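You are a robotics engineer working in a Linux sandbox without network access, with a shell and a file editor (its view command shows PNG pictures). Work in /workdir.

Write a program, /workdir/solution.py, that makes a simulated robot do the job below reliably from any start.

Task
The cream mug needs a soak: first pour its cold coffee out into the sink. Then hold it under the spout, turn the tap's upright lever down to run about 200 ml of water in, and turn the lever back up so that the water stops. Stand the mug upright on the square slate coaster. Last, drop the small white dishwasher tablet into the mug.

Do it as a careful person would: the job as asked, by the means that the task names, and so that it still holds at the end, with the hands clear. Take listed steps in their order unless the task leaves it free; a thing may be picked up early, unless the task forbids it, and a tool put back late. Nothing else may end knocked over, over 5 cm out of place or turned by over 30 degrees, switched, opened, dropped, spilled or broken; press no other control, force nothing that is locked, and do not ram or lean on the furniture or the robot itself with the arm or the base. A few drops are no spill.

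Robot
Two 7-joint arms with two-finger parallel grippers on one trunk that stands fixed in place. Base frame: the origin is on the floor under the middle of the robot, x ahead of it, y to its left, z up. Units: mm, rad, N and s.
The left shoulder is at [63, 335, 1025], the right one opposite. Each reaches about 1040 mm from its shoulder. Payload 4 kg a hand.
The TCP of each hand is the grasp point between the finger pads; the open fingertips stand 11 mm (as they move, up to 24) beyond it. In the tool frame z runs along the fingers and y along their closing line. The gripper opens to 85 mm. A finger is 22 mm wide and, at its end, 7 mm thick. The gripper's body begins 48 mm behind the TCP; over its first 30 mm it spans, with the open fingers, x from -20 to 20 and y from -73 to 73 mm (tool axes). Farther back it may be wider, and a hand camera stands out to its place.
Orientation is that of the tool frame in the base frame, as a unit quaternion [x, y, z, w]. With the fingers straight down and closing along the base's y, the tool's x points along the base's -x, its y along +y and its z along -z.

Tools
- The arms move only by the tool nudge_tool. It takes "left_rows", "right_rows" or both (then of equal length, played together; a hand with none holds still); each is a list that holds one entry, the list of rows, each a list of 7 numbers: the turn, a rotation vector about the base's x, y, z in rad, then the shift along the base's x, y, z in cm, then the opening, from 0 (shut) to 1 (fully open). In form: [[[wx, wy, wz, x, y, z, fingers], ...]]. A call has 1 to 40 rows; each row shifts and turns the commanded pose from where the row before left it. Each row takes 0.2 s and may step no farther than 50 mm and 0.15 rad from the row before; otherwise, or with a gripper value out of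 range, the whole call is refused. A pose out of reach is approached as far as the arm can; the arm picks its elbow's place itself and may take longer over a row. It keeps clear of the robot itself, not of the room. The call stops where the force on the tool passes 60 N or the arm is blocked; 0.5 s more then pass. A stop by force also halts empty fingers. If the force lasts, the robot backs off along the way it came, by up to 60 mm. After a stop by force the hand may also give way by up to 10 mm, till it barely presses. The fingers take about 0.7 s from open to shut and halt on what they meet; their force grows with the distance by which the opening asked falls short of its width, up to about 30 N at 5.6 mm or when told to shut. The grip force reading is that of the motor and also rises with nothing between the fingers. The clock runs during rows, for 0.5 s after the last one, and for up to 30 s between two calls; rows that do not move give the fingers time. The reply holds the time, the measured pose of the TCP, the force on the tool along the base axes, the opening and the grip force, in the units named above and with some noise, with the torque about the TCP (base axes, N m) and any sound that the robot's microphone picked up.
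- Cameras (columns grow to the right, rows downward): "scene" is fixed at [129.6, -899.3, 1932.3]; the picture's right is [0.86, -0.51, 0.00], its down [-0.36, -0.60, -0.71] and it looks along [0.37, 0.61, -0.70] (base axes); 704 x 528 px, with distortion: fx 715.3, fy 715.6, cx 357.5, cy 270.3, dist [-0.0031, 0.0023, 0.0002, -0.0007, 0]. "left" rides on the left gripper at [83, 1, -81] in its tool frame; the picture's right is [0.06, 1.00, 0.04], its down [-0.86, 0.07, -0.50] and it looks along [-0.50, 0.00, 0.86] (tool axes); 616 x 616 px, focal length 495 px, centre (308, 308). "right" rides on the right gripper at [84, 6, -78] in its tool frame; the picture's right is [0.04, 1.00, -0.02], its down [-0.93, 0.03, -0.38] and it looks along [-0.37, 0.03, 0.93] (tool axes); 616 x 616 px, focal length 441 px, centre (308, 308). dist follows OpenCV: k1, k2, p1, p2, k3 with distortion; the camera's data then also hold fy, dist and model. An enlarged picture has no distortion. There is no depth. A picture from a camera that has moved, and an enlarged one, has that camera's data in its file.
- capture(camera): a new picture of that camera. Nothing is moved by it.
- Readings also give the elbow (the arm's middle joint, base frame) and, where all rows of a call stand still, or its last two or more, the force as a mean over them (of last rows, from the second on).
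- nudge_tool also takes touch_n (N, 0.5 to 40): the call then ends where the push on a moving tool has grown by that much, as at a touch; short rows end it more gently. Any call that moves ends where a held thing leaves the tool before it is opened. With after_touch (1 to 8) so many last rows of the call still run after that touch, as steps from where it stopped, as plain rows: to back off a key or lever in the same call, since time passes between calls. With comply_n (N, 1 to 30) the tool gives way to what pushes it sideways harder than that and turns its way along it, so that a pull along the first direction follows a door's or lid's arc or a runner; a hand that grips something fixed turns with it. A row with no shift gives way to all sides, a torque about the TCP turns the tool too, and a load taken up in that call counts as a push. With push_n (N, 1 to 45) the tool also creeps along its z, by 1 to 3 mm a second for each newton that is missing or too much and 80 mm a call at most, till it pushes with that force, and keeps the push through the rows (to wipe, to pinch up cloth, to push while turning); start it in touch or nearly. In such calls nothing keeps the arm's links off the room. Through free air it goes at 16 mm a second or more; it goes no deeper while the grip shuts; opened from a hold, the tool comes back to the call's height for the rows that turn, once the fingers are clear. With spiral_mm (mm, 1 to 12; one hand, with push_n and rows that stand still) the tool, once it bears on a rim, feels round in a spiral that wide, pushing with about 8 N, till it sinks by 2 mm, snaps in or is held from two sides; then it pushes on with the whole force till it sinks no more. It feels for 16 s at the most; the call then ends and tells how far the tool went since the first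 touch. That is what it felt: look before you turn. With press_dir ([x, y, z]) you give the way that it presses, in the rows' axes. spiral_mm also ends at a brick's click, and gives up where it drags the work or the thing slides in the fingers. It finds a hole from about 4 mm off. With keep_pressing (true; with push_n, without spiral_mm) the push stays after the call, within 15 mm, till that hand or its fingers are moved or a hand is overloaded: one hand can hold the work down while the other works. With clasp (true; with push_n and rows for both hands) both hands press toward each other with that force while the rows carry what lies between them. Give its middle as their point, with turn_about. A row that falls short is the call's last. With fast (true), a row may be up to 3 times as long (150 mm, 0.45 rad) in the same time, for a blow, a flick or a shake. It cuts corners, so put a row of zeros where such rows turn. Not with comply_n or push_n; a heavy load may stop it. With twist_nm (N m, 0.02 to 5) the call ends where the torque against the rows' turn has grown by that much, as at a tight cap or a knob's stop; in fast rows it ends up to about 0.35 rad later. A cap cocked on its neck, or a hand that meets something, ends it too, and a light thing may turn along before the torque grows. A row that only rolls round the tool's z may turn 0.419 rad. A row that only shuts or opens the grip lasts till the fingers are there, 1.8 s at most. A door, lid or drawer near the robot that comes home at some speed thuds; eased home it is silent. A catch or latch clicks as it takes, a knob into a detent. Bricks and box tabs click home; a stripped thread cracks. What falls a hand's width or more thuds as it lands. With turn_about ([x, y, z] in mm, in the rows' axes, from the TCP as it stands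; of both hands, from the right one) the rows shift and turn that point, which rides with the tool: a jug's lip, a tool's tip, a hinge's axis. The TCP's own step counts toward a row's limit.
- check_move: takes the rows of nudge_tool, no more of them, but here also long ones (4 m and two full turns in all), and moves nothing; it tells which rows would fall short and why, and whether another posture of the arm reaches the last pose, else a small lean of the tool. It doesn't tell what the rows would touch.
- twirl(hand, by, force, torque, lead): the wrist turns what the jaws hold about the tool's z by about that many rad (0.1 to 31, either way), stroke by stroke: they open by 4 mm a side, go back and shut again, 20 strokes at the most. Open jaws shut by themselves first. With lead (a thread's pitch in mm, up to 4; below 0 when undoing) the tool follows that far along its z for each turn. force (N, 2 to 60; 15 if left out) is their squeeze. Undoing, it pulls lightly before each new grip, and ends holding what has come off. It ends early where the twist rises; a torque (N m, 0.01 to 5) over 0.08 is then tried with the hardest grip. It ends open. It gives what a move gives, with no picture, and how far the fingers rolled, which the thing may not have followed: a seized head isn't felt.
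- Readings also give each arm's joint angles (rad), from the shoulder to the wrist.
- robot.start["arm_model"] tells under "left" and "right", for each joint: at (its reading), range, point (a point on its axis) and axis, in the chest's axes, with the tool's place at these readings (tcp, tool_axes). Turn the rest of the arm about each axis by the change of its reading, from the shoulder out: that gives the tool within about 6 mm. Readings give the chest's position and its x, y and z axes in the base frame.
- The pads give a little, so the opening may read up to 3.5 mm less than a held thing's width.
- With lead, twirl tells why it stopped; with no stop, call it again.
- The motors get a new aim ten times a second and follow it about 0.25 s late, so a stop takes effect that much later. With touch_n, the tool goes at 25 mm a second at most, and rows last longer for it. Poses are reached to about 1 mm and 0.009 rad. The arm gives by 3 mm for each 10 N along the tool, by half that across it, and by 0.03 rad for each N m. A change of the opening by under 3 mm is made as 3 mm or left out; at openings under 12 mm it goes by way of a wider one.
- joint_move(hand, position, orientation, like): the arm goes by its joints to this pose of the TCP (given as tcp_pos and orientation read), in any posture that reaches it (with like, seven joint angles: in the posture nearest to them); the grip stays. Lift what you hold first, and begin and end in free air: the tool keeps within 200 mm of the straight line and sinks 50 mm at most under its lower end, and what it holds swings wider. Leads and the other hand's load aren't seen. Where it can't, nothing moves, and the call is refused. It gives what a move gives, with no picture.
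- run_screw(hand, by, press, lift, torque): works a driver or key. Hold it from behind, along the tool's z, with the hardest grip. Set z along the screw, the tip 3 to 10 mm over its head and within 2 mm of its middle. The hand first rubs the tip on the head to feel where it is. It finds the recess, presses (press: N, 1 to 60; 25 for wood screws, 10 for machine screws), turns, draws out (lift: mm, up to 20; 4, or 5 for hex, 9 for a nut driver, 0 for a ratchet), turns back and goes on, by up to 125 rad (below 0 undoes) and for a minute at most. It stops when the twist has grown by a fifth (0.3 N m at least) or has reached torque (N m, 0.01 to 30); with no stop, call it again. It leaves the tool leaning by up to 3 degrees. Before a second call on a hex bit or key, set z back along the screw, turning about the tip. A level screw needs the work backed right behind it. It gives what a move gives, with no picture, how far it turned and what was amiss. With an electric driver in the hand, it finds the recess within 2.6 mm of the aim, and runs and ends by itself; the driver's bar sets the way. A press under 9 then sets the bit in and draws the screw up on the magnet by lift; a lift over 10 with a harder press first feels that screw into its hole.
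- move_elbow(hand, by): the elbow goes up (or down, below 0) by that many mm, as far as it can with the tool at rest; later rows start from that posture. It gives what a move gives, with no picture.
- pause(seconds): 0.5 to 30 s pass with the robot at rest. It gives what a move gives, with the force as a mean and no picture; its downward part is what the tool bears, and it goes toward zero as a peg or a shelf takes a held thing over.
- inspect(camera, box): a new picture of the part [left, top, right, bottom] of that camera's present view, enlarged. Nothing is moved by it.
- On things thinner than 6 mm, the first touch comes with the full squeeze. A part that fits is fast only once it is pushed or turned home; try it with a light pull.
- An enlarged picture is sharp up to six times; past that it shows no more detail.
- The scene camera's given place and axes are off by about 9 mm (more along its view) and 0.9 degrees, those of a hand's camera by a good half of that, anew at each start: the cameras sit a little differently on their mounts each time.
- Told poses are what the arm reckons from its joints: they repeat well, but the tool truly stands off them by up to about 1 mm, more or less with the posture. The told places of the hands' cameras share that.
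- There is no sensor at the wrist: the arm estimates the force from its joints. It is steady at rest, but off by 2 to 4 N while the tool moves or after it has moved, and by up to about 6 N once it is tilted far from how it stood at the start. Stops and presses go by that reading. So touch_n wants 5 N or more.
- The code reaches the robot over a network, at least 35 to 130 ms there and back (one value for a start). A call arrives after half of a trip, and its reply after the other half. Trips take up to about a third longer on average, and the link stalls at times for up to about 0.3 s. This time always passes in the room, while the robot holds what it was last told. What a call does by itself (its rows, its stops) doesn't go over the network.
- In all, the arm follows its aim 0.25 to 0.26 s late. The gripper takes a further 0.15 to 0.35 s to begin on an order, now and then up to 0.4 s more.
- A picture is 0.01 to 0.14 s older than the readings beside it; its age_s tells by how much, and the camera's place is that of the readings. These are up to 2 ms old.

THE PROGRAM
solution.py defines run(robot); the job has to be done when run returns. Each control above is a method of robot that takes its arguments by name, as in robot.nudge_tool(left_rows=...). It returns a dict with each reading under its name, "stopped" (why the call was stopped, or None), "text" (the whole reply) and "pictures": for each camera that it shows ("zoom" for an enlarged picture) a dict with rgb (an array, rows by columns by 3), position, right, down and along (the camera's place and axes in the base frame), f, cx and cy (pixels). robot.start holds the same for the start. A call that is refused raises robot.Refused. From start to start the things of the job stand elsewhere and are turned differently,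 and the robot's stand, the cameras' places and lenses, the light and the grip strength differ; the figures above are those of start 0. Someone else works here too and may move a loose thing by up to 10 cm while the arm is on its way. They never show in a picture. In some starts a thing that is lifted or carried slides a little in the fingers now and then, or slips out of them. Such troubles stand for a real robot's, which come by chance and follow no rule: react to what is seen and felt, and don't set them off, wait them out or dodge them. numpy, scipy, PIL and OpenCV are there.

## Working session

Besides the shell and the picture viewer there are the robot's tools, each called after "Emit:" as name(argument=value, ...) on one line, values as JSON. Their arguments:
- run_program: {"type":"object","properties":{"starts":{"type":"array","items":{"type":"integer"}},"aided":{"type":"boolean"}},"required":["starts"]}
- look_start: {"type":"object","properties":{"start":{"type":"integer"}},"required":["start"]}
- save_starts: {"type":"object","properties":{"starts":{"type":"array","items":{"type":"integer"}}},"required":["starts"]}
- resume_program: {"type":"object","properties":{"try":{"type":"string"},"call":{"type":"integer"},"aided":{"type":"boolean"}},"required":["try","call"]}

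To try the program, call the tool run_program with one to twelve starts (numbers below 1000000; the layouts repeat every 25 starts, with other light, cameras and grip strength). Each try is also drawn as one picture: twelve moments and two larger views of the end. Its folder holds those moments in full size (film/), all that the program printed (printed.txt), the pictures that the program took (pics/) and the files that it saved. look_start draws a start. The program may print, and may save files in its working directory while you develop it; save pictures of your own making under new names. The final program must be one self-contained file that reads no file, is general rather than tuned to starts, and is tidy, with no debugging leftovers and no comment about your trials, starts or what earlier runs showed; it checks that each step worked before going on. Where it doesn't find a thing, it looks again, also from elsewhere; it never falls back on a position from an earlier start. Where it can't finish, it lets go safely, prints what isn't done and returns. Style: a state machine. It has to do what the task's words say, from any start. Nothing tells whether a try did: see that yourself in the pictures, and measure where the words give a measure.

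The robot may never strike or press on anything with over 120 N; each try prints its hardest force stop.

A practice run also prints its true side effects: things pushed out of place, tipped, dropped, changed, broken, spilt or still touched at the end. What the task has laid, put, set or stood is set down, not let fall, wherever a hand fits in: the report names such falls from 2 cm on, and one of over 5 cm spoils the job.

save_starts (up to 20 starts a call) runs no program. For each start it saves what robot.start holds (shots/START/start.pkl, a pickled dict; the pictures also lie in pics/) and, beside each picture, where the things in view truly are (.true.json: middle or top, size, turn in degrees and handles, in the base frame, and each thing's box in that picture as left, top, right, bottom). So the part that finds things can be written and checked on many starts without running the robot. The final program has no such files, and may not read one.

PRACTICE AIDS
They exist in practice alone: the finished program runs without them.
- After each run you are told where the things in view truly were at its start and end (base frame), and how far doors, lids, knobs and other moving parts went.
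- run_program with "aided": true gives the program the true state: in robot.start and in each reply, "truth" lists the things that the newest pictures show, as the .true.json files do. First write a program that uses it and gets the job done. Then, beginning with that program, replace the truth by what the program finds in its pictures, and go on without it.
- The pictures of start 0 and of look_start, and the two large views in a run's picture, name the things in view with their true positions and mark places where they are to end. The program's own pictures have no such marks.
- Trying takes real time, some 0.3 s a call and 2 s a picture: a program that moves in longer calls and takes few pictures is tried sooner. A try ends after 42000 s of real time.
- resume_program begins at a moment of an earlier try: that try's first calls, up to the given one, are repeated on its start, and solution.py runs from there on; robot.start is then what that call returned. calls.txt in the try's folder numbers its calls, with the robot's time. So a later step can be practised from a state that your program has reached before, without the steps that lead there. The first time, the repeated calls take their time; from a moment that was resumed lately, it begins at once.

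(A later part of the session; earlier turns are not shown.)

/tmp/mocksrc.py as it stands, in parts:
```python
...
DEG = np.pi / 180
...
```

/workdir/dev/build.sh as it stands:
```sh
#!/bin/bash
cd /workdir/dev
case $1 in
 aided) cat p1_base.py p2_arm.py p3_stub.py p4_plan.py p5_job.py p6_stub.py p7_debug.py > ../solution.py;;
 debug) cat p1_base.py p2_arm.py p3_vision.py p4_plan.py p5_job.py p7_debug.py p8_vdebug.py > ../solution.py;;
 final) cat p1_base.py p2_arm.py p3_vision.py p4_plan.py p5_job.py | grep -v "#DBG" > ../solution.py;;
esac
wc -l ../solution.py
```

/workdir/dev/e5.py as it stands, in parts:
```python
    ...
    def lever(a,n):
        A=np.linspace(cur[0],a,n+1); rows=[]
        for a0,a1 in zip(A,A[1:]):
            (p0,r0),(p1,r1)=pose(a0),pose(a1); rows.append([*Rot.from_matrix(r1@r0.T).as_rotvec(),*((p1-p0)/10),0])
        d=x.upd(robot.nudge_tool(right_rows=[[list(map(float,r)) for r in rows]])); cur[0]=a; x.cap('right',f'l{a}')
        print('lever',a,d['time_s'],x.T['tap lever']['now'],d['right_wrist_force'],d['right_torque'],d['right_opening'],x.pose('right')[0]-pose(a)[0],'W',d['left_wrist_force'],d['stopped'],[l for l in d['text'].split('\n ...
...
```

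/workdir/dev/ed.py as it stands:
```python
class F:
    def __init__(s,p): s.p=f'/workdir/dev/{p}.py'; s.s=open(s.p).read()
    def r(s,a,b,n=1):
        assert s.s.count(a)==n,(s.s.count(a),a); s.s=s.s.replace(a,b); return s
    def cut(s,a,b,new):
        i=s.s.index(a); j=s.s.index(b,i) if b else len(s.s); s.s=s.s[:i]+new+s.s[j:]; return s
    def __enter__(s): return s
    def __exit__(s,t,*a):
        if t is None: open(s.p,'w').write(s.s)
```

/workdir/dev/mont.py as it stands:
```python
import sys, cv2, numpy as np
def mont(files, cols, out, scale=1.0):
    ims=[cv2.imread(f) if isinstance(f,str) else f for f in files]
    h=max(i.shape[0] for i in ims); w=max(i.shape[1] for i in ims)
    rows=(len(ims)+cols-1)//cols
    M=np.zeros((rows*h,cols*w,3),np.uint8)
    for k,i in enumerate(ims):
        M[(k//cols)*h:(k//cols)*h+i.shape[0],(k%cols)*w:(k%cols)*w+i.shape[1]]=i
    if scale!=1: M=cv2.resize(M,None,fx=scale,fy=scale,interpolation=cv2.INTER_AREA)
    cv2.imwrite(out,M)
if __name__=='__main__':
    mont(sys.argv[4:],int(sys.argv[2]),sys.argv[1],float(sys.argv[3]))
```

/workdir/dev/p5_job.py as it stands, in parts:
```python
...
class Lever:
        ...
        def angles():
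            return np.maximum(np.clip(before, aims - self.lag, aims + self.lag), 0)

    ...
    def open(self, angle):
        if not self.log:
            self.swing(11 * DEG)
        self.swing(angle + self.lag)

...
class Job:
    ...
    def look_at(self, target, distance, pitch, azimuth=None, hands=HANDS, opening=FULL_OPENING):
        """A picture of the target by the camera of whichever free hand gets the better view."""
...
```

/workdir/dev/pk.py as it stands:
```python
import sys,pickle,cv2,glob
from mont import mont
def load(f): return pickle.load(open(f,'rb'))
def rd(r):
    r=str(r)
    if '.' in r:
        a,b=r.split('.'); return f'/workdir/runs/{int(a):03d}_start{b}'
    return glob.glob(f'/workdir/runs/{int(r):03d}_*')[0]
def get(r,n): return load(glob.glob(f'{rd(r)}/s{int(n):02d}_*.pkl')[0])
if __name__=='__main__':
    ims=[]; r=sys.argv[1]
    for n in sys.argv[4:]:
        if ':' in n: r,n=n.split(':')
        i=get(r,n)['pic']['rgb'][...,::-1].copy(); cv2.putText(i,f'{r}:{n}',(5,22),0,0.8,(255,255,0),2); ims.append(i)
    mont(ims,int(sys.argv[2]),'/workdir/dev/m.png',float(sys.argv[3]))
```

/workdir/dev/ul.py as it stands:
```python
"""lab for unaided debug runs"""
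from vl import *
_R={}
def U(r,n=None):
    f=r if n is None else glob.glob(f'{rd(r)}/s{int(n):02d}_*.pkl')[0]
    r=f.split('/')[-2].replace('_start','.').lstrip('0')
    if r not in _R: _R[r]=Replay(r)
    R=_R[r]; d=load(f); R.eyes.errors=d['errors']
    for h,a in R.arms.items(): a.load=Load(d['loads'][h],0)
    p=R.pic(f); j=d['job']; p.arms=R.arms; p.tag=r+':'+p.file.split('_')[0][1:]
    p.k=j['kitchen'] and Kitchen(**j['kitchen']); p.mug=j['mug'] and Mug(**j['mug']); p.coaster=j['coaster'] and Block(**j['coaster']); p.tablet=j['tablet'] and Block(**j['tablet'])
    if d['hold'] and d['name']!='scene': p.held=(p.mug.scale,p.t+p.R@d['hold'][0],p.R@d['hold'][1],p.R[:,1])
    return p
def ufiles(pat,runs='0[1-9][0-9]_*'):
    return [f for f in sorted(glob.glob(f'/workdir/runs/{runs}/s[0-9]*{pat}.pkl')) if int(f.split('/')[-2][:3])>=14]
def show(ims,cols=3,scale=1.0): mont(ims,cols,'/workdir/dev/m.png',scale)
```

```bash
cd /workdir/dev && python3 - <<'EOF'
from ed import F
with F('p5_job') as f:
    f.r('''    ROW_S, DELAY_S, STEP = 0.2, 0.25, 5 * DEG
''','''    ROW_S, DELAY_S, STEP = 0.2, 0.25, 5 * DEG
    PLAY = 1.5 * DEG    # the lean at which the water begins to run
''')
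    f.r('''        self.log += list(zip(times, angles()))
''','''        self.log += list(zip(times, np.maximum(angles() - self.PLAY, 0)))
''')
    f.r('''        """The lever's angle summed over time, in rad s."""''','''        """The lever's angle beyond its play, summed over time, in rad s."""''')
    f.r('''        speed = self.STEP / self.ROW_S
        return self.angle * (0.1 + self.DELAY_S + (self.aim - self.angle + self.lag + self.angle / 2) / speed)
''','''        speed, opened = self.STEP / self.ROW_S, max(self.angle - self.PLAY, 0)
        return opened * (0.1 + self.DELAY_S + (self.aim - self.angle + self.lag + opened / 2) / speed)
''')
    f.r('''            wait = left / max(lever.angle, 2 * DEG)
''','''            wait = left / max(lever.angle - lever.PLAY, 2 * DEG)
''')
    f.r('''        lever.open(np.clip(amount / (5 * self.flow), 6 * DEG, 15 * DEG))
''','''        lever.open(np.clip(lever.PLAY + amount / (5 * self.flow), 7 * DEG, 15 * DEG))
''')
    f.r("self.flow = 100.0 ","self.flow = 115.0 ")
EOF
./build.sh debug; ls ../runs/025_start131/film | head -20; python3 - <<'EOF'
import sys; sys.path.insert(0,'/workdir/dev')
from ul import *
ims=[]
for s in range(129,135):
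    fs=sorted(glob.glob(f'/workdir/runs/025_start{s}/s*check_mug-look_at.pkl'),key=lambda f:int(f.split('/')[-1].split('_')[0][1:]))
    ims.append(np.ascontiguousarray(load(fs[-1])['pic']['rgb']))
show(ims,3,0.8)
EOF
```

```text
2564 ../solution.py
00_0s.png
01_19s.png
02_41s.png
03_76s.png
04_104s.png
05_129s.png
06_160s.png
07_192s.png
08_243s.png
09_279s.png
10_331s.png
11_353s.png
```

View /workdir/dev/m.png

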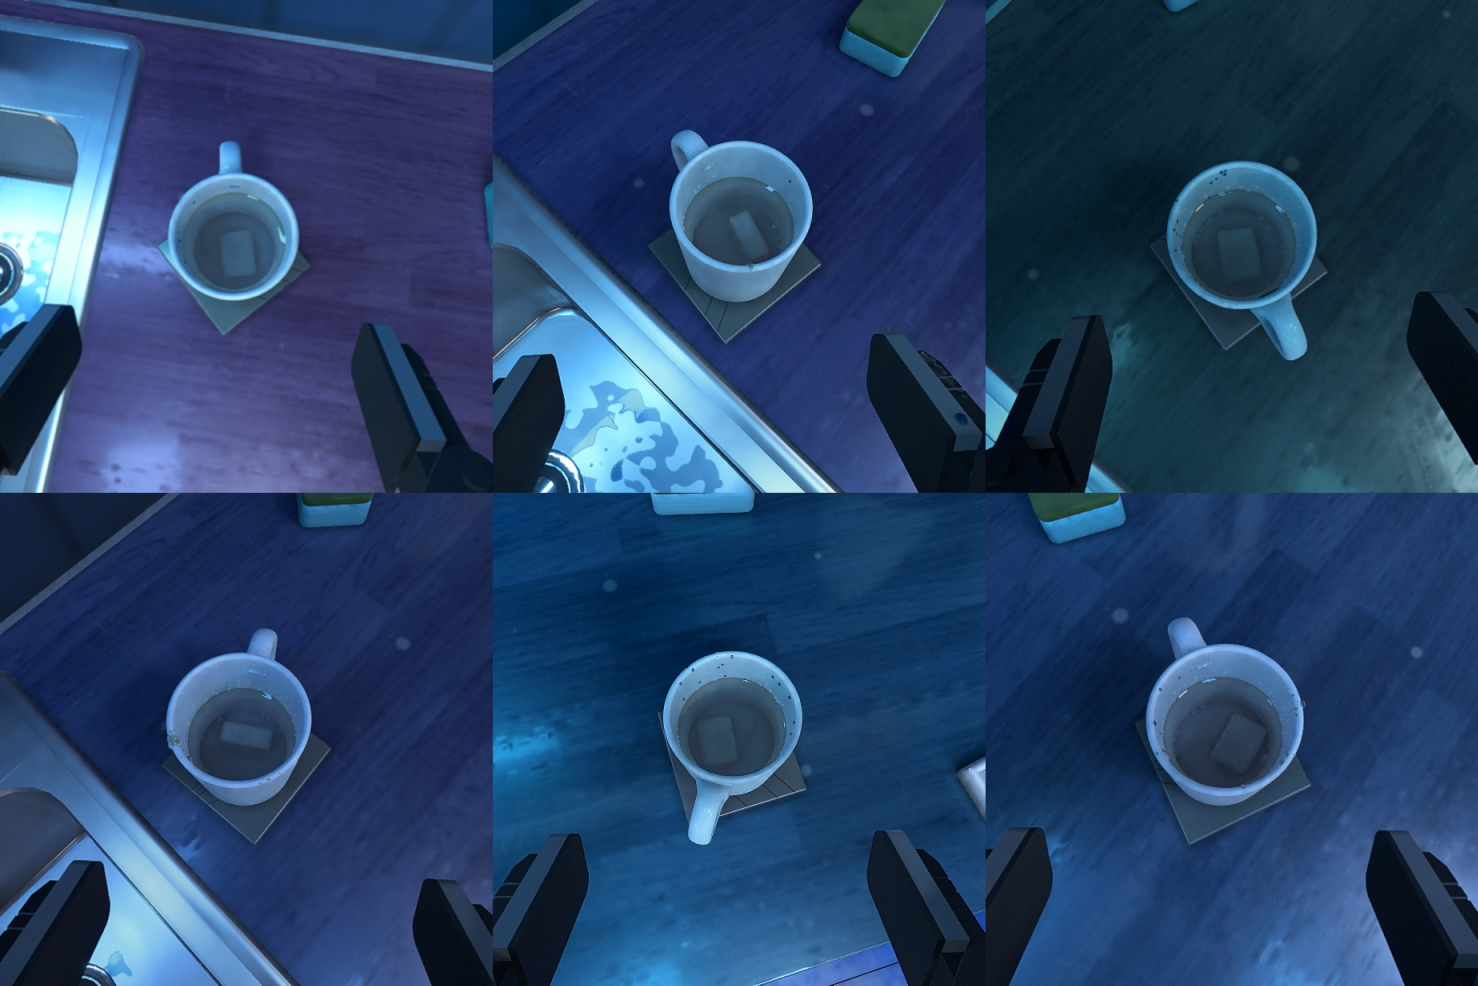

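Emit:
run_program(starts=[135,136,137,138,139,140,141])

```text
start 135: the program ran to its end; ended at 416 s after 181 calls; force stops 0; side effects: none; picture: runs/026_start135/film.png
truly, at the start (base frame, mm): mug middle [658.0, -394.0, 973.0], turned -150.0 degrees; sink bowl middle [750.0, 2.0, 763.0], turned -92.0 degrees; slate coaster middle [853.0, -361.0, 928.0], turned -89.0 degrees; dishwasher tablet middle [444.0, -362.0, 933.0], turned -54.0 degrees
truly, at the end (base frame, mm): mug middle [869.0, -370.0, 979.0], turned -29.0 degrees; sink bowl middle [750.0, 2.0, 763.0], turned -92.0 degrees; slate coaster middle [853.0, -361.0, 928.0], turned -89.0 degrees; dishwasher tablet tray middle [489.0, -794.0, 935.0], turned -93.0 degrees
truly, parts that move: tap spout turns from 0 (shut) to 60 (open) degrees: 0 at the start, 0 to 0 on the way, -0 at the end; tap lever turns from 0 (shut) to 40 (open) degrees: 0 at the start, 0 to 14.9 on the way, 0 at the end
416s SURVEY; PICK_MUG; CARRY_MUG; POUR; CARRY_MUG; SET_DOWN; PICK_MUG; CARRY_MUG; FILL; the mug holds 0 ml; the mug holds 188 ml; CARRY_MUG; SET_DOWN; PICK_MUG; CARRY_MUG; SET_DOWN; CHECK_MUG; PICK_TABLET; the tablet is not where it was seen before; PICK_TABLET; the tablet is not where it was seen before; PICK_TABLET; DROP_TABLET; CHECK_MUG; The job is done.

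start 136: the program ran to its end; ended at 351 s after 163 calls; force stops 0; side effects: none; picture: runs/026_start136/film.png
truly, at the start (base frame, mm): mug middle [702.0, 341.0, 977.0], turned 95.0 degrees; sink bowl middle [484.0, 584.0, 765.0], turned -41.0 degrees; slate coaster middle [838.0, 506.0, 931.0], turned -99.0 degrees; dishwasher tablet middle [617.0, 172.0, 936.0], turned 76.0 degrees; tap spout middle [589.0, 704.0, 1208.0], turned to 0.0 degrees (shut 0.0, open 60.0)
truly, at the end (base frame, mm): mug middle [850.0, 520.0, 983.0], turned 45.0 degrees; sink bowl middle [484.0, 584.0, 765.0], turned -41.0 degrees; slate coaster middle [838.0, 506.0, 931.0], turned -99.0 degrees; soap pump middle [199.0, 996.0, 1117.0], slid to -0.0 (shut 0.0, open 14.0); soap bottle middle [197.0, 1014.0, 1011.0], turned 7.0 degrees
truly, parts that move: tap spout turns from 0 (shut) to 60 (open) degrees: 0 at the start, 0 to 0 on the way, 0 at the end; soap pump slides from 0 (shut) to 14 (open) mm: -0 at the start, -0 to -0 on the way, -0 at the end; tap lever turns from 0 (shut) to 40 (open) degrees: 0 at the start, 0 to 13.4 on the way, 0 at the end
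351s SURVEY; PICK_MUG; CARRY_MUG; POUR; CARRY_MUG; SET_DOWN; FILL_STANDING; the hands can't reach spout and lever at once, so the mug stands under the spout; the mug holds 140 ml; FILL_STANDING; the hands can't reach spout and lever at once, so the mug stands under the spout; the mug holds 198 ml; PICK_MUG; CARRY_MUG; SET_DOWN; CHECK_MUG; PICK_TABLET; DROP_TABLET; CHECK_MUG; The job is done.

start 137: the program ran to its end; ended at 351 s after 179 calls; force stops 0; side effects: none; picture: runs/026_start137/film.png
truly, at the start (base frame, mm): mug middle [518.0, -649.0, 978.0], turned -76.0 degrees; sink bowl middle [662.0, -419.0, 768.0], turned -128.0 degrees; slate coaster middle [410.0, -850.0, 933.0], turned -52.0 degrees; dishwasher tablet middle [339.0, -483.0, 938.0], turned -108.0 degrees
truly, at the end (base frame, mm): mug middle [421.0, -865.0, 984.0], turned -56.0 degrees; sink bowl middle [662.0, -419.0, 768.0], turned -128.0 degrees; slate coaster middle [409.0, -851.0, 933.0], turned -52.0 degrees; dishwasher tablet middle [414.0, -844.0, 951.0], turned -153.0 degrees; dishwasher tablet tray middle [-30.0, -903.0, 940.0], turned -112.0 degrees
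truly, parts that move: tap spout turns from 0 (shut) to 60 (open) degrees: 0 at the start, 0 to 0 on the way, 0 at the end; tap lever turns from 0 (shut) to 40 (open) degrees: 0 at the start, 0 to 14.2 on the way, 0 at the end
351s SURVEY; PICK_MUG; CARRY_MUG; POUR; CARRY_MUG; SET_DOWN; FILL_STANDING; the hands can't reach spout and lever at once, so the mug stands under the spout; the mug holds 134 ml; FILL_STANDING; the hands can't reach spout and lever at once, so the mug stands under the spout; the mug holds 205 ml; PICK_MUG; CARRY_MUG; SET_DOWN; CHECK_MUG; PICK_TABLET; the fingers shut to 0 mm, which is not the tablet's width; RECOVER; CHECK_MUG; PICK_TABLET; the tablet is not where it was seen before; PICK_TABLET; DROP_TABLET; CHECK_MUG; The job is done.

start 138: the program ran to its end; ended at 421 s after 176 calls; force stops 0; side effects: none; picture: runs/026_start138/film.png
truly, at the start (base frame, mm): mug middle [535.0, -385.0, 966.0], turned 89.0 degrees; sink bowl middle [760.0, -81.0, 760.0], turned -95.0 degrees; slate coaster middle [945.0, -422.0, 921.0], turned 179.0 degrees; dishwasher tablet middle [811.0, -554.0, 926.0], turned 138.0 degrees; dishwasher power button middle [428.0, -506.0, 780.0], slid to -0.0 (shut 0.0, open 2.0)
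truly, at the end (base frame, mm): mug middle [962.0, -423.0, 972.0], turned -4.0 degrees; sink bowl middle [760.0, -81.0, 760.0], turned -95.0 degrees; slate coaster middle [945.0, -422.0, 921.0], turned 179.0 degrees; dishwasher tablet tray middle [462.0, -853.0, 928.0], turned -79.0 degrees
truly, parts that move: dishwasher power button slides from 0 (shut) to 2 (open) mm: -0 at the start, -0 to -0 on the way, -0 at the end; soap pump slides from 0 (shut) to 14 (open) mm: -0 at the start, -0 to -0 on the way, -0 at the end; tap spout turns from 0 (shut) to 60 (open) degrees: 0 at the start, 0 to 0 on the way, -0 at the end; tap lever turns from 0 (shut) to 40 (open) degrees: 0 at the start, 0 to 14.4 on the way, 0 at the end
421s SURVEY; PICK_MUG; CARRY_MUG; POUR; CARRY_MUG; SET_DOWN; PICK_MUG; CARRY_MUG; FILL; the mug holds 0 ml; the mug holds 192 ml; CARRY_MUG; SET_DOWN; PICK_MUG; CARRY_MUG; SET_DOWN; CHECK_MUG; PICK_TABLET; DROP_TABLET; CHECK_MUG; The job is done.

start 139: the program ran to its end; ended at 351 s after 147 calls; force stops 0; side effects: none; picture: runs/026_start139/film.png
truly, at the start (base frame, mm): mug middle [551.0, -276.0, 958.0], turned -106.0 degrees; sink bowl middle [764.0, 21.0, 753.0], turned -89.0 degrees; slate coaster middle [729.0, -392.0, 914.0], turned 150.0 degrees; dishwasher tablet middle [577.0, -459.0, 919.0], turned -176.0 degrees
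truly, at the end (base frame, mm): mug middle [740.0, -407.0, 964.0], turned -56.0 degrees; sink bowl middle [764.0, 21.0, 753.0], turned -89.0 degrees; slate coaster middle [729.0, -392.0, 914.0], turned 150.0 degrees
truly, parts that move: tap spout turns from 0 (shut) to 60 (open) degrees: 0 at the start, 0 to 0 on the way, -0 at the end; soap pump slides from 0 (shut) to 14 (open) mm: -0 at the start, -0 to -0 on the way, -0 at the end; kettle lid turns from 0 (shut) to 82 (open) degrees: -0 at the start, -0 to -0 on the way, -0 at the end; kettle switch turns from 0 (shut) to 14 (open) degrees: -0 at the start, -0 to -0 on the way, -0 at the end; tap lever turns from 0 (shut) to 40 (open) degrees: 0 at the start, 0 to 14.6 on the way, 0 at the end
351s SURVEY; PICK_MUG; CARRY_MUG; POUR; CARRY_MUG; FILL; the mug holds 0 ml; the mug holds 189 ml; CARRY_MUG; SET_DOWN; PICK_MUG; CARRY_MUG; SET_DOWN; CHECK_MUG; PICK_TABLET; DROP_TABLET; CHECK_MUG; The job is done.

start 140: the program ran to its end; ended at 324 s after 142 calls; force stops 1, the hardest at 67 N; side effects: none; picture: runs/026_start140/film.png
truly, at the start (base frame, mm): mug middle [563.0, -206.0, 964.0], turned -35.0 degrees; sink bowl middle [768.0, 95.0, 759.0], turned -84.0 degrees; slate coaster middle [830.0, -342.0, 920.0], turned 87.0 degrees; dishwasher tablet middle [644.0, -437.0, 925.0], turned 107.0 degrees
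truly, at the end (base frame, mm): mug middle [842.0, -356.0, 970.0], turned -46.0 degrees; sink bowl middle [768.0, 95.0, 759.0], turned -84.0 degrees; slate coaster middle [829.0, -342.0, 920.0], turned 87.0 degrees; dishwasher tablet tray middle [601.0, -715.0, 927.0], turned -97.0 degrees
truly, parts that move: tap spout turns from 0 (shut) to 60 (open) degrees: 0 at the start, 0 to 0 on the way, -0 at the end; soap pump slides from 0 (shut) to 14 (open) mm: -0 at the start, -0 to -0 on the way, -0 at the end; kettle lid turns from 0 (shut) to 82 (open) degrees: -0 at the start, -0 to -0 on the way, -0 at the end; dishwasher program dial turns from 0 (shut) to 240 (open) degrees: 0 at the start, 0 to 0 on the way, 0 at the end; tap lever turns from 0 (shut) to 40 (open) degrees: 0 at the start, 0 to 14.4 on the way, 0.1 at the end; kettle switch turns from 0 (shut) to 14 (open) degrees: -0 at the start, -0 to -0 on the way, -0 at the end
324s SURVEY; PICK_MUG; CARRY_MUG; POUR; CARRY_MUG; FILL; the mug holds 0 ml; the mug holds 213 ml; CARRY_MUG; SET_DOWN; PICK_MUG; CARRY_MUG; SET_DOWN; CHECK_MUG; PICK_TABLET; DROP_TABLET; CHECK_MUG; The job is done.

start 141: the program ran to its end; ended at 337 s after 162 calls; force stops 0; side effects: none; picture: runs/026_start141/film.png
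truly, at the start (base frame, mm): mug middle [786.0, -28.0, 948.0], turned 119.0 degrees; sink bowl middle [619.0, 436.0, 742.0], turned -49.0 degrees; slate coaster middle [873.0, 173.0, 903.0], turned -174.0 degrees; dishwasher tablet middle [904.0, 46.0, 908.0], turned -89.0 degrees
truly, at the end (base frame, mm): mug middle [857.0, 183.0, 954.0], turned 149.0 degrees; sink bowl middle [619.0, 436.0, 742.0], turned -49.0 degrees; slate coaster middle [873.0, 173.0, 903.0], turned -174.0 degrees; soap pump middle [419.0, 823.0, 1084.0], slid to -0.0 (shut 0.0, open 14.0); saucepan lid middle [-1.0, 1070.0, 1016.0], turned -49.0 degrees; saucepan middle [54.0, 1008.0, 949.0], turned -49.0 degrees
truly, parts that move: soap pump slides from 0 (shut) to 14 (open) mm: -0 at the start, -0 to -0 on the way, -0 at the end; tap spout turns from 0 (shut) to 60 (open) degrees: 0 at the start, 0 to 0 on the way, 0 at the end; tap lever turns from 0 (shut) to 40 (open) degrees: 0 at the start, 0 to 13.9 on the way, 0 at the end; kettle switch turns from 0 (shut) to 14 (open) degrees: -0 at the start, -0 to -0 on the way, -0 at the end
337s SURVEY; PICK_MUG; CARRY_MUG; POUR; CARRY_MUG; SET_DOWN; FILL_STANDING; the hands can't reach spout and lever at once, so the mug stands under the spout; the mug holds 131 ml; FILL_STANDING; the hands can't reach spout and lever at once, so the mug stands under the spout; the mug holds 197 ml; PICK_MUG; CARRY_MUG; SET_DOWN; CHECK_MUG; PICK_TABLET; DROP_TABLET; CHECK_MUG; The job is done.
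```

```bash
cd /workdir/dev && cat > ends.py <<'EOF'
from ul import *
ims=[]
for d in sorted(glob.glob(f'/workdir/runs/{sys.argv[1]}_start*')):
    fs=sorted(glob.glob(d+'/pics/*_left.png')+glob.glob(d+'/pics/*_right.png'))
    im=cv2.imread(fs[-1]); cv2.putText(im,d[-12:],(5,25),0,0.8,(255,255,0),2); ims.append(im)
show(ims,4,0.62)
EOF
python3 ends.py 026; for s in 135 137; do awk '/PICK_TABLET/{c++} c>=1' ../runs/026_start$s/log.txt | cut -c1-200 | head -42; echo; done; grep -n "swing\|stop\|lever" ../runs/026_start140/log.txt | cut -c1-170
```

```text
 359.6 s  PICK_TABLET
            to the tablet: right #0/16 at [-288. -366.  174.] az 37 pitch 90 err 0.7 q [ 0.4  0.2  0.6  1.5 -0.1  1.5  0.8]
               . snap 56 right pick_tablet
               . tablet True [(14, 0.74, array([-287., -368.,   16.])), (8, 0.58, array([-280., -368.,   26.])), (5, 0.52, array([-273., -359.,   36.]))]
               . snap 57 right pick_tablet
               . tablet True [(3, 0.47, array([-286., -370.,   16.])), (3, 0.45, array([-277., -370.,   26.])), (-2, 0.36, array([-286., -371.,   36.]))]
               . tablet False [(-5, 0.29, array([-278., -292.,   36.])), (-8, 0.24, array([-290., -294.,   26.])), (-10, 0.2, array([-289., -293.,   16.]))]
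          the tablet is not where it was seen before
 368.1 s  PICK_TABLET
               . snap 58 scene pick_tablet-locate
               . tablet False [(19, 0.78, array([-284., -367.,   16.])), (9, 0.59, array([-285., -371.,   26.])), (6, 0.52, array([-285., -369.,   36.])), (-3, 0.33, array([ 86., 441.,  26.]))]
            to the tablet: right #0/16 at [-285. -367.  174.] az 39 pitch 90 err 0.7 q [ 0.4  0.2  0.6  1.5 -0.1  1.5  0.9]
               . snap 59 right pick_tablet
               . tablet True [(15, 0.76, array([-287., -367.,   16.])), (6, 0.55, array([-279., -367.,   26.])), (6, 0.54, array([-274., -359.,   36.]))]
               . snap 60 right pick_tablet
               . tablet True []
               . tablet False [(7, 0.58, array([-280., -368.,   26.])), (7, 0.57, array([-288., -368.,   16.])), (2, 0.44, array([-283., -368.,   36.])), (-4, 0.32, array([-282., -290.,   26.]))]
          the tablet is not where it was seen before
 374.4 s  PICK_TABLET
               . snap 61 scene pick_tablet-locate
               . tablet False [(19, 0.78, array([-284., -367.,   16.])), (10, 0.6, array([-285., -371.,   26.])), (4, 0.49, array([-285., -369.,   36.])), (-3, 0.33, array([ 86., 442.,  26.]))]
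            to the tablet: right #0/16 at [-284. -368.  174.] az 39 pitch 90 err 0.7 q [ 0.4  0.2  0.5  1.5 -0.1  1.5  0.9]
               . snap 62 right pick_tablet
               . tablet True [(15, 0.76, array([-287., -368.,   16.])), (7, 0.57, array([-280., -368.,   26.])), (6, 0.54, array([-273., -360.,   36.]))]
               . snap 63 right pick_tablet
               . tablet True [(7, 0.56, array([-288., -368.,   16.])), (3, 0.48, array([-285., -364.,   36.])), (-2, 0.35, array([-285., -371.,   26.]))]
 387.1 s  DROP_TABLET
            over the mug: right #0/10 at [ 105. -353.  156.] az -0 pitch 55 err 0.7 q [ 0.2  0.8  0.6  0.8 -0.5  1.   0.2]
               . snap 64 right drop_tablet-see_mug
               . snap 65 scene drop_tablet-see_mug
               . mug True [(26, 0.8, array([ 115., -353.,    6.])), (-7, 0.44, array([ 131., -339.,    6.]))]
 404.3 s  CHECK_MUG
            to a viewpoint: right #0/20 at [  37. -342.  198.] az -0 pitch 50 err 0.4 q [ 0.3  0.5  0.6  1.2 -0.5  0.8  0.3]
               . snap 66 right check_mug-look_at
               . mug True [(28, 0.89, array([ 115., -353.,    6.])), (-6, 0.34, array([  99., -364.,    6.]))]
               . inside 0.91 0.68 [ 0.5 -0.2  1.2] [-0. -0.] 210 0.18
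The job is done.
               . kitchen [746.    3.3 924. ] -1.6835357568890976 1.0177470519255774

 275.4 s  PICK_TABLET
            to the tablet: right #0/16 at [-208. -242.  173.] az 20 pitch 90 err 1.2 q [-1.2  0.  -0.7  1.6  0.   1.5  0.2]
               . snap 41 right pick_tablet
               . tablet True [(18, 0.83, array([-209., -243.,   16.])), (7, 0.56, array([-204., -237.,   26.])), (4, 0.49, array([-205., -241.,   36.]))]
               . snap 42 right pick_tablet
               . tablet True [(14, 0.73, array([-208., -243.,   16.])), (2, 0.46, array([-203., -237.,   26.])), (1, 0.43, array([-205., -242.,   36.]))]
          the fingers shut to 0 mm, which is not the tablet's width
 287.5 s  RECOVER
 295.6 s  CHECK_MUG
            to a viewpoint: right #0/13 at [   1. -461.  202.] az -18 pitch 50 err 1.1 q [-1.4  0.1 -0.5  1.7  0.2  0.6 -0.1]
               . snap 43 right check_mug-look_at
               . mug True [(26, 0.9, array([  68., -483.,    6.])), (2, 0.48, array([  53., -490.,    6.]))]
               . inside 0.93 0.71 [ 0.2 -0.1  0.5] [-0. -0.] 197 0.23
 299.5 s  PICK_TABLET
            to the tablet: right #0/16 at [-209. -244.  173.] az 19 pitch 90 err 1.3 q [-1.2  0.  -0.7  1.6  0.   1.5  0.1]
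               . snap 44 right pick_tablet
               . tablet True []
               . tablet False [(11, 0.61, array([-263., -290.,   16.])), (2, 0.44, array([-258., -288.,   36.])), (2, 0.44, array([-262., -284.,   26.]))]
          the tablet is not where it was seen before
 302.5 s  PICK_TABLET
               . snap 45 scene pick_tablet-locate
               . tablet False [(9, 0.58, array([-265., -290.,   16.])), (5, 0.5, array([-268., -302.,   36.])), (2, 0.44, array([-273., -294.,   26.])), (-2, 0.36, array([ 79., 445.,  26.]))]
            to a viewpoint: right #0/20 at [-124. -372.  347.] az 8 pitch 50 err 0.4 q [-1.5 -0.2 -0.2  1.5 -0.5  1.3  0.7]
               . snap 46 right pick_tablet-locate-scan-look_at
            to a viewpoint: right #0/20 at [-162. -338.  337.] az -8 pitch 70 err 0.9 q [-1.4 -0.1 -0.5  1.2 -0.1  1.6  0.1]
               . snap 47 right pick_tablet-locate-scan-look_at
            to a viewpoint: right #0/20 at [-176. -498.  347.] az -31 pitch 50 err 0.5 q [-1.7 -0.2 -0.3  1.5 -0.2  1.2  0.1]
               . snap 48 right pick_tablet-locate-scan-look_at
               . snap 49 scene pick_tablet-locate
               . tablet False [(44, 0.65, array([-264., -290.,   16.])), (12, 0.59, array([ 206., -480.,   26.])), (10, 0.57, array([ 203., -480.,   36.])), (8, 0.52, array([-261., -287.,   26.]))]
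            to the tablet: right #0/16 at [-264. -290.  172.] az 21 pitch 90 err 0.2 q [-1.3 -0.1 -0.6  1.8 -0.1  1.5  0.5]
               . snap 50 right pick_tablet
               . tablet True [(16, 0.79, array([-263., -290.,   16.])), (7, 0.56, array([-260., -284.,   26.])), (-1, 0.37, array([-255., -285.,   36.]))]
               . snap 51 right pick_tablet
               . tablet True [(11, 0.65, array([-263., -289.,   16.])), (6, 0.55, array([-255., -291.,   26.])), (2, 0.46, array([-251., -288.,   36.]))]
 327.1 s  DROP_TABLET
            over the mug: right #0/10 at [  61. -482.  157.] az -18 pitch 65 err 0.6 q [-1.2  0.5 -0.4  1.2  0.3  1.  -0.2]
               . snap 52 right drop_tablet-see_mug
               . snap 53 scene drop_tablet-see_mug
               . mug True [(34, 0.81, array([  67., -483.,    7.])), (-23, 0.21, array([  93., -506.,    6.]))]
 343.9 s  CHECK_MUG
            to a viewpoint: right #0/13 at [   1. -462.  201.] az -18 pitch 50 err 1.1 q [-1.4  0.1 -0.4  1.7  0.1  0.7 -0.1]

52:            to the lever: right #0/7 at [  95. -147.  195.] az 31 pitch 0 err 1.4 q [ 0.2  0.9  0.   1.3  0.7 -0.8 -0.6]
53:               . snap 20 right fill-take_lever
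54:               . snap 21 right fill-take_lever
57:            swing t 150.2 aim 11.0 angle 6.3 F [23.9 -4.1  0. ] w 11.5
58:            swing t 151.2 aim 19.7 angle 14.6 F [25.  -9.9  0.3] w 11.5
65:            swing t 159.6 aim -3.1 angle 4.9 F [-36.6   7.5   0.6] w 11.3
66:            swing t 160.5 aim -6.1 angle 0.9 F [-37.6   6.8   0.7] w 11.3
67:            swing t 161.3 aim -8.5 angle -1.1 F [-55.6  -1.1  -1.7] w 11.5
68:            !! 162.1 nudge_tool stops so far: 1, the hardest at 67 N
69:            !! 162.1 nudge_tool stopped in row 2 (right hand): the force on the tool passed its limit at 67 N (the readings are from after the stop); the commanded pos
70:            swing t 162.1 ease aim 0 angle -1.1 F [-6.4 -0.4 -1.8] w 11.3
75:               . snap 27 right fill-leave_lever
76:               . lever turn 0.3
93:            !! 195.7 nudge_tool stopped in row 11 (left hand): the force on the tool changed by as much as was asked; the commanded pose now lies on the row's line, as
122:            !! 267.2 nudge_tool stopped in row 9 (right hand): the force on the tool changed by as much as was asked; the commanded pose now lies on the row's line, a
```

View /workdir/dev/m.png

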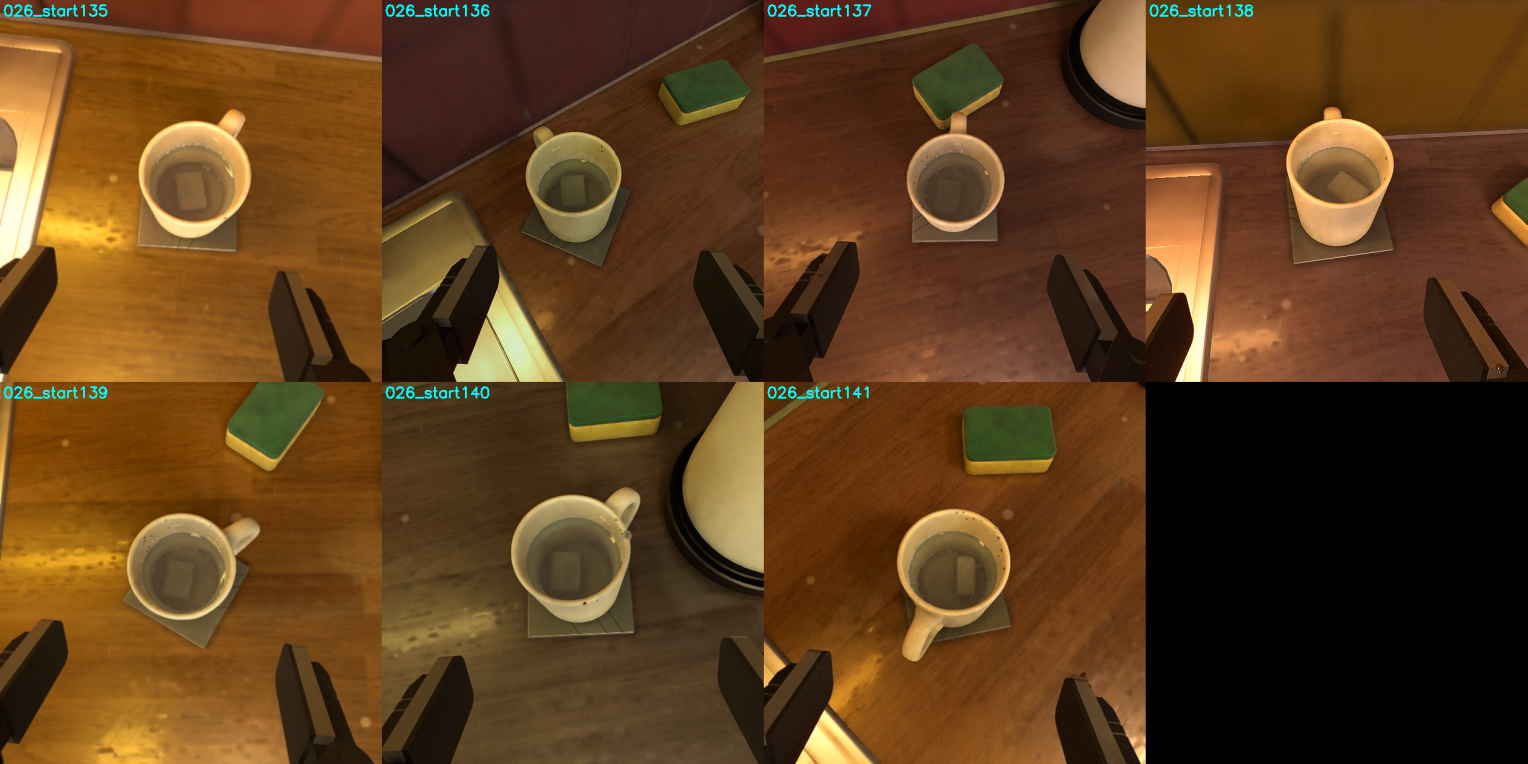

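```bash
cd /workdir/dev && python3 pk.py 26.135 2 1.0 56 57 60 63; sed -n '/^def search_grid/,/^def behind_mug/p;/^def box_outline/,/^def post_bodies/p' p3_vision.py
```

```text
def search_grid(kitchen, near, cell, level=0.0):
    """Points round the given place, or with none all over the worktop."""
    if near is None:
        return kitchen.point(np.stack(np.meshgrid(np.arange(Kitchen.FRONT, Kitchen.WALL - 20, cell),
                                                  np.arange(-900, 620, cell), level), -1)[:, :, 0])
    steps = np.arange(-30, 31, cell)
    return near + np.stack(np.meshgrid(steps, steps, 0), -1)[:, :, 0]


def is_open_worktop(kitchen, points):
    """Whether the points lie over the worktop, and off the sink and the fittings."""
    above = points * (1, 1, 0) + (kitchen.top + 30) * UP
    return (kitchen.clearance(above) > 15) & (np.abs(kitchen.local(points)[..., 1]) > SINK_RIM[2] + 10)


def evidence(pictures, outline, middles, cell):
    """For outlines about each of the middles, how much the pictures speak for them (above 0) or against."""
    total = np.zeros(middles.shape[:-1])
    for picture in pictures:
        in_view = np.argwhere(picture.whole[picture.index(picture.project(middles))])
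        slack = len(in_view) and picture.slack(0.7 * cell, middles[tuple(in_view.T)])
        for first in range(0, len(in_view), 2000):
            seen = tuple(in_view[first:first + 2000].T)
            matches = picture.match(outline(seen, picture), slack)
            total[seen] += np.nansum(matches - 0.45, -1) / matches.shape[-1]
    return total


def behind_mug(points, foot, scale, picture):
def box_outline(tops, yaws, size, picture, parts):
    """Boxes of one size, for any arrays of places and turns: the four upper edges first."""
    along, across = heading(yaws)[..., None, :] * size[0] / 2, heading(yaws + np.pi / 2)[..., None, :] * size[1] / 2
    signs = np.array([(1, 1), (-1, 1), (-1, -1), (1, -1), (1, 1)])
    corners = tops[..., None, :] + along * signs[:, :1] + across * signs[:, 1:]
    upper = path_strokes(corners, parts)
    away = np.cross(np.diff(corners, axis=-2), picture.position - corners[..., 1:, :])[..., 2] > 0
    outline = [upper, hide(upper - size[2] * UP, np.repeat(away, parts, -1))]
    if size[2] > 10:
        uprights = corners[..., :4, None, :] - size[2] * np.outer((0.3, 0.7), UP)
        outline.append(hide(uprights, away == np.roll(away, 1, -1)))
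    return np.concatenate(outline, -3)


def fit_box(pictures, grid, yaws, size, cell, count):
    """The boxes of this size that fit the pictures best, each with the evidence for it."""
    tops, yaws = np.broadcast_arrays(grid[:, :, None] + size[2] * UP, yaws[:, None])
    scores = evidence(pictures, lambda seen, p: box_outline(tops[seen], yaws[seen][:, 0], size, p, 3), tops, cell)
    for index in peaks(scores, count, 5):
        values = fit(pictures, lambda values, p: box_outline(values[:3], values[3], size, p, 8),
                     (*tops[index], yaws[index][0]), (8, 8, 0.7, 0.15), (5, 3, 2.5, 2))
        box = Block(values[:3], values[3], size)
        yield box, np.array([p.match(box_outline(box.top, box.yaw, size, p, 8), p.slack(0.9, box.top)) for p in pictures])


def surest(found, least):
    """Of the (evidence, plainness, thing) that are plain enough, the thing with the most evidence; or None."""
    return max((entry for entry in found if entry[1] > least), key=lambda entry: entry[0], default=[None])[-1]


def find_coaster(pictures, kitchen, near=None):
    """The coaster: a thin square that differs from the worktop in the same way all round."""
    size, found = COASTER_SIZE * kitchen.scale, []
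    cell = 4 if near else 7
    grid = search_grid(kitchen, near and near.top - size[2] * UP, cell)
    for box, matches in fit_box(pictures, grid, np.arange(0, 90, 7.5) * DEG, size, cell, 3 if near else 10):
        steps = np.array([np.subtract(*(p.tone(box_outline(box.top, box.yaw, size + (rim, rim, 0), p, 8)[:32].mean(1))
                                        for rim in (-10, 18))) for p in pictures])
        alike = np.clip((steps * unit(median(steps, 1))[:, None]).sum(-1) / 0.06, -1, 1)
        scores = np.minimum(matches[:, :32], 0.7) + 0.3 * alike
        if is_open_worktop(kitchen, box.top):
            plain = plainness(np.vstack([scores, median(scores)]), 0.35 if near else 0.55).max()
            found.append((np.nansum(scores - 0.55), plain, box))
    note('coaster', bool(near), [(round(a), round(float(b), 2), kitchen.local(c.top).round()) for a, b, c in sorted(found, key=lambda e: -e[0])[:3]]) #DBG
    return surest(found, 0.76)


def find_tablet(pictures, kitchen, near=None):
    """The tablet: a small box, on any of its faces, that is brighter than all round it."""
    grid, ring = search_grid(kitchen, near and near.top - near.size[2] * UP, 5), heading(np.arange(10) * np.pi / 5)

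    def glow(feet):
        inner, outer = ([p.tone(feet[..., None, :] + 12 * UP + radius * ring)[..., 0] for p in pictures] for radius in (7, 36))
        return np.nan_to_num(np.mean(inner, -1) - np.sort(np.nan_to_num(outer, nan=9), -1)[..., 6]).max(0)

    found = []
    for index in peaks(glow(grid) * is_open_worktop(kitchen, grid), 2 if near else 8, 9):
        if glow(grid[index]) < 0.3:
            break
        for face in range(3):
            size = np.roll(TABLET_SIZE, face) * kitchen.scale
            places = grid[index] + (search_grid(kitchen, grid[index], 5) - grid[index]) / 2.5
            for box, matches in fit_box(pictures, places, np.arange(0, 180, 10) * DEG, size, 2, 1):
                found.append((np.nansum(matches - 0.4), plainness(matches, 0.5).max(), box))
    note('tablet', bool(near), [(round(a), round(float(b), 2), kitchen.local(c.top).round()) for a, b, c in sorted(found, key=lambda e: -e[0])[:4]]) #DBG
    return surest(found, 0.52 if near else 0.62)


def holds_tablet(picture, mug):
    """Whether a pale rectangle of the tablet's size shows through the water, which seems to raise it."""
    x, y, yaws = combinations(*[np.arange(-24, 25, 1.5)] * 2, np.arange(0, 180, 9) * DEG)
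    scores = []
    for face in range(3):
        size = np.roll(TABLET_SIZE, face) * mug.scale
        tops = mug.foot + np.column_stack([x, y, np.full(len(x), 20 + 0.75 * size[2])])
        inner, outer = (box_outline(tops, yaws, size + (rim, rim, 0), picture, 7)[:, :28].mean(-2) for rim in (-4, 2))
        steps = np.clip(picture.tone(inner) - picture.tone(outer), -0.1, 0.1)[..., 0]
        steps[norm(picture.cast(picture.project(outer), mug.rim[2]) - mug.rim) > Mug.BORE * mug.scale] = np.nan
        fits = norm((inner - mug.foot)[..., :2]).max(-1) < Mug.BORE * mug.scale
        scores.append(np.sort(plainness(steps[fits].reshape(-1, 4, 7)), -1)[:, 1].max())
    return max(scores) > 0.07


def post_bodies(posts, kitchen):
```

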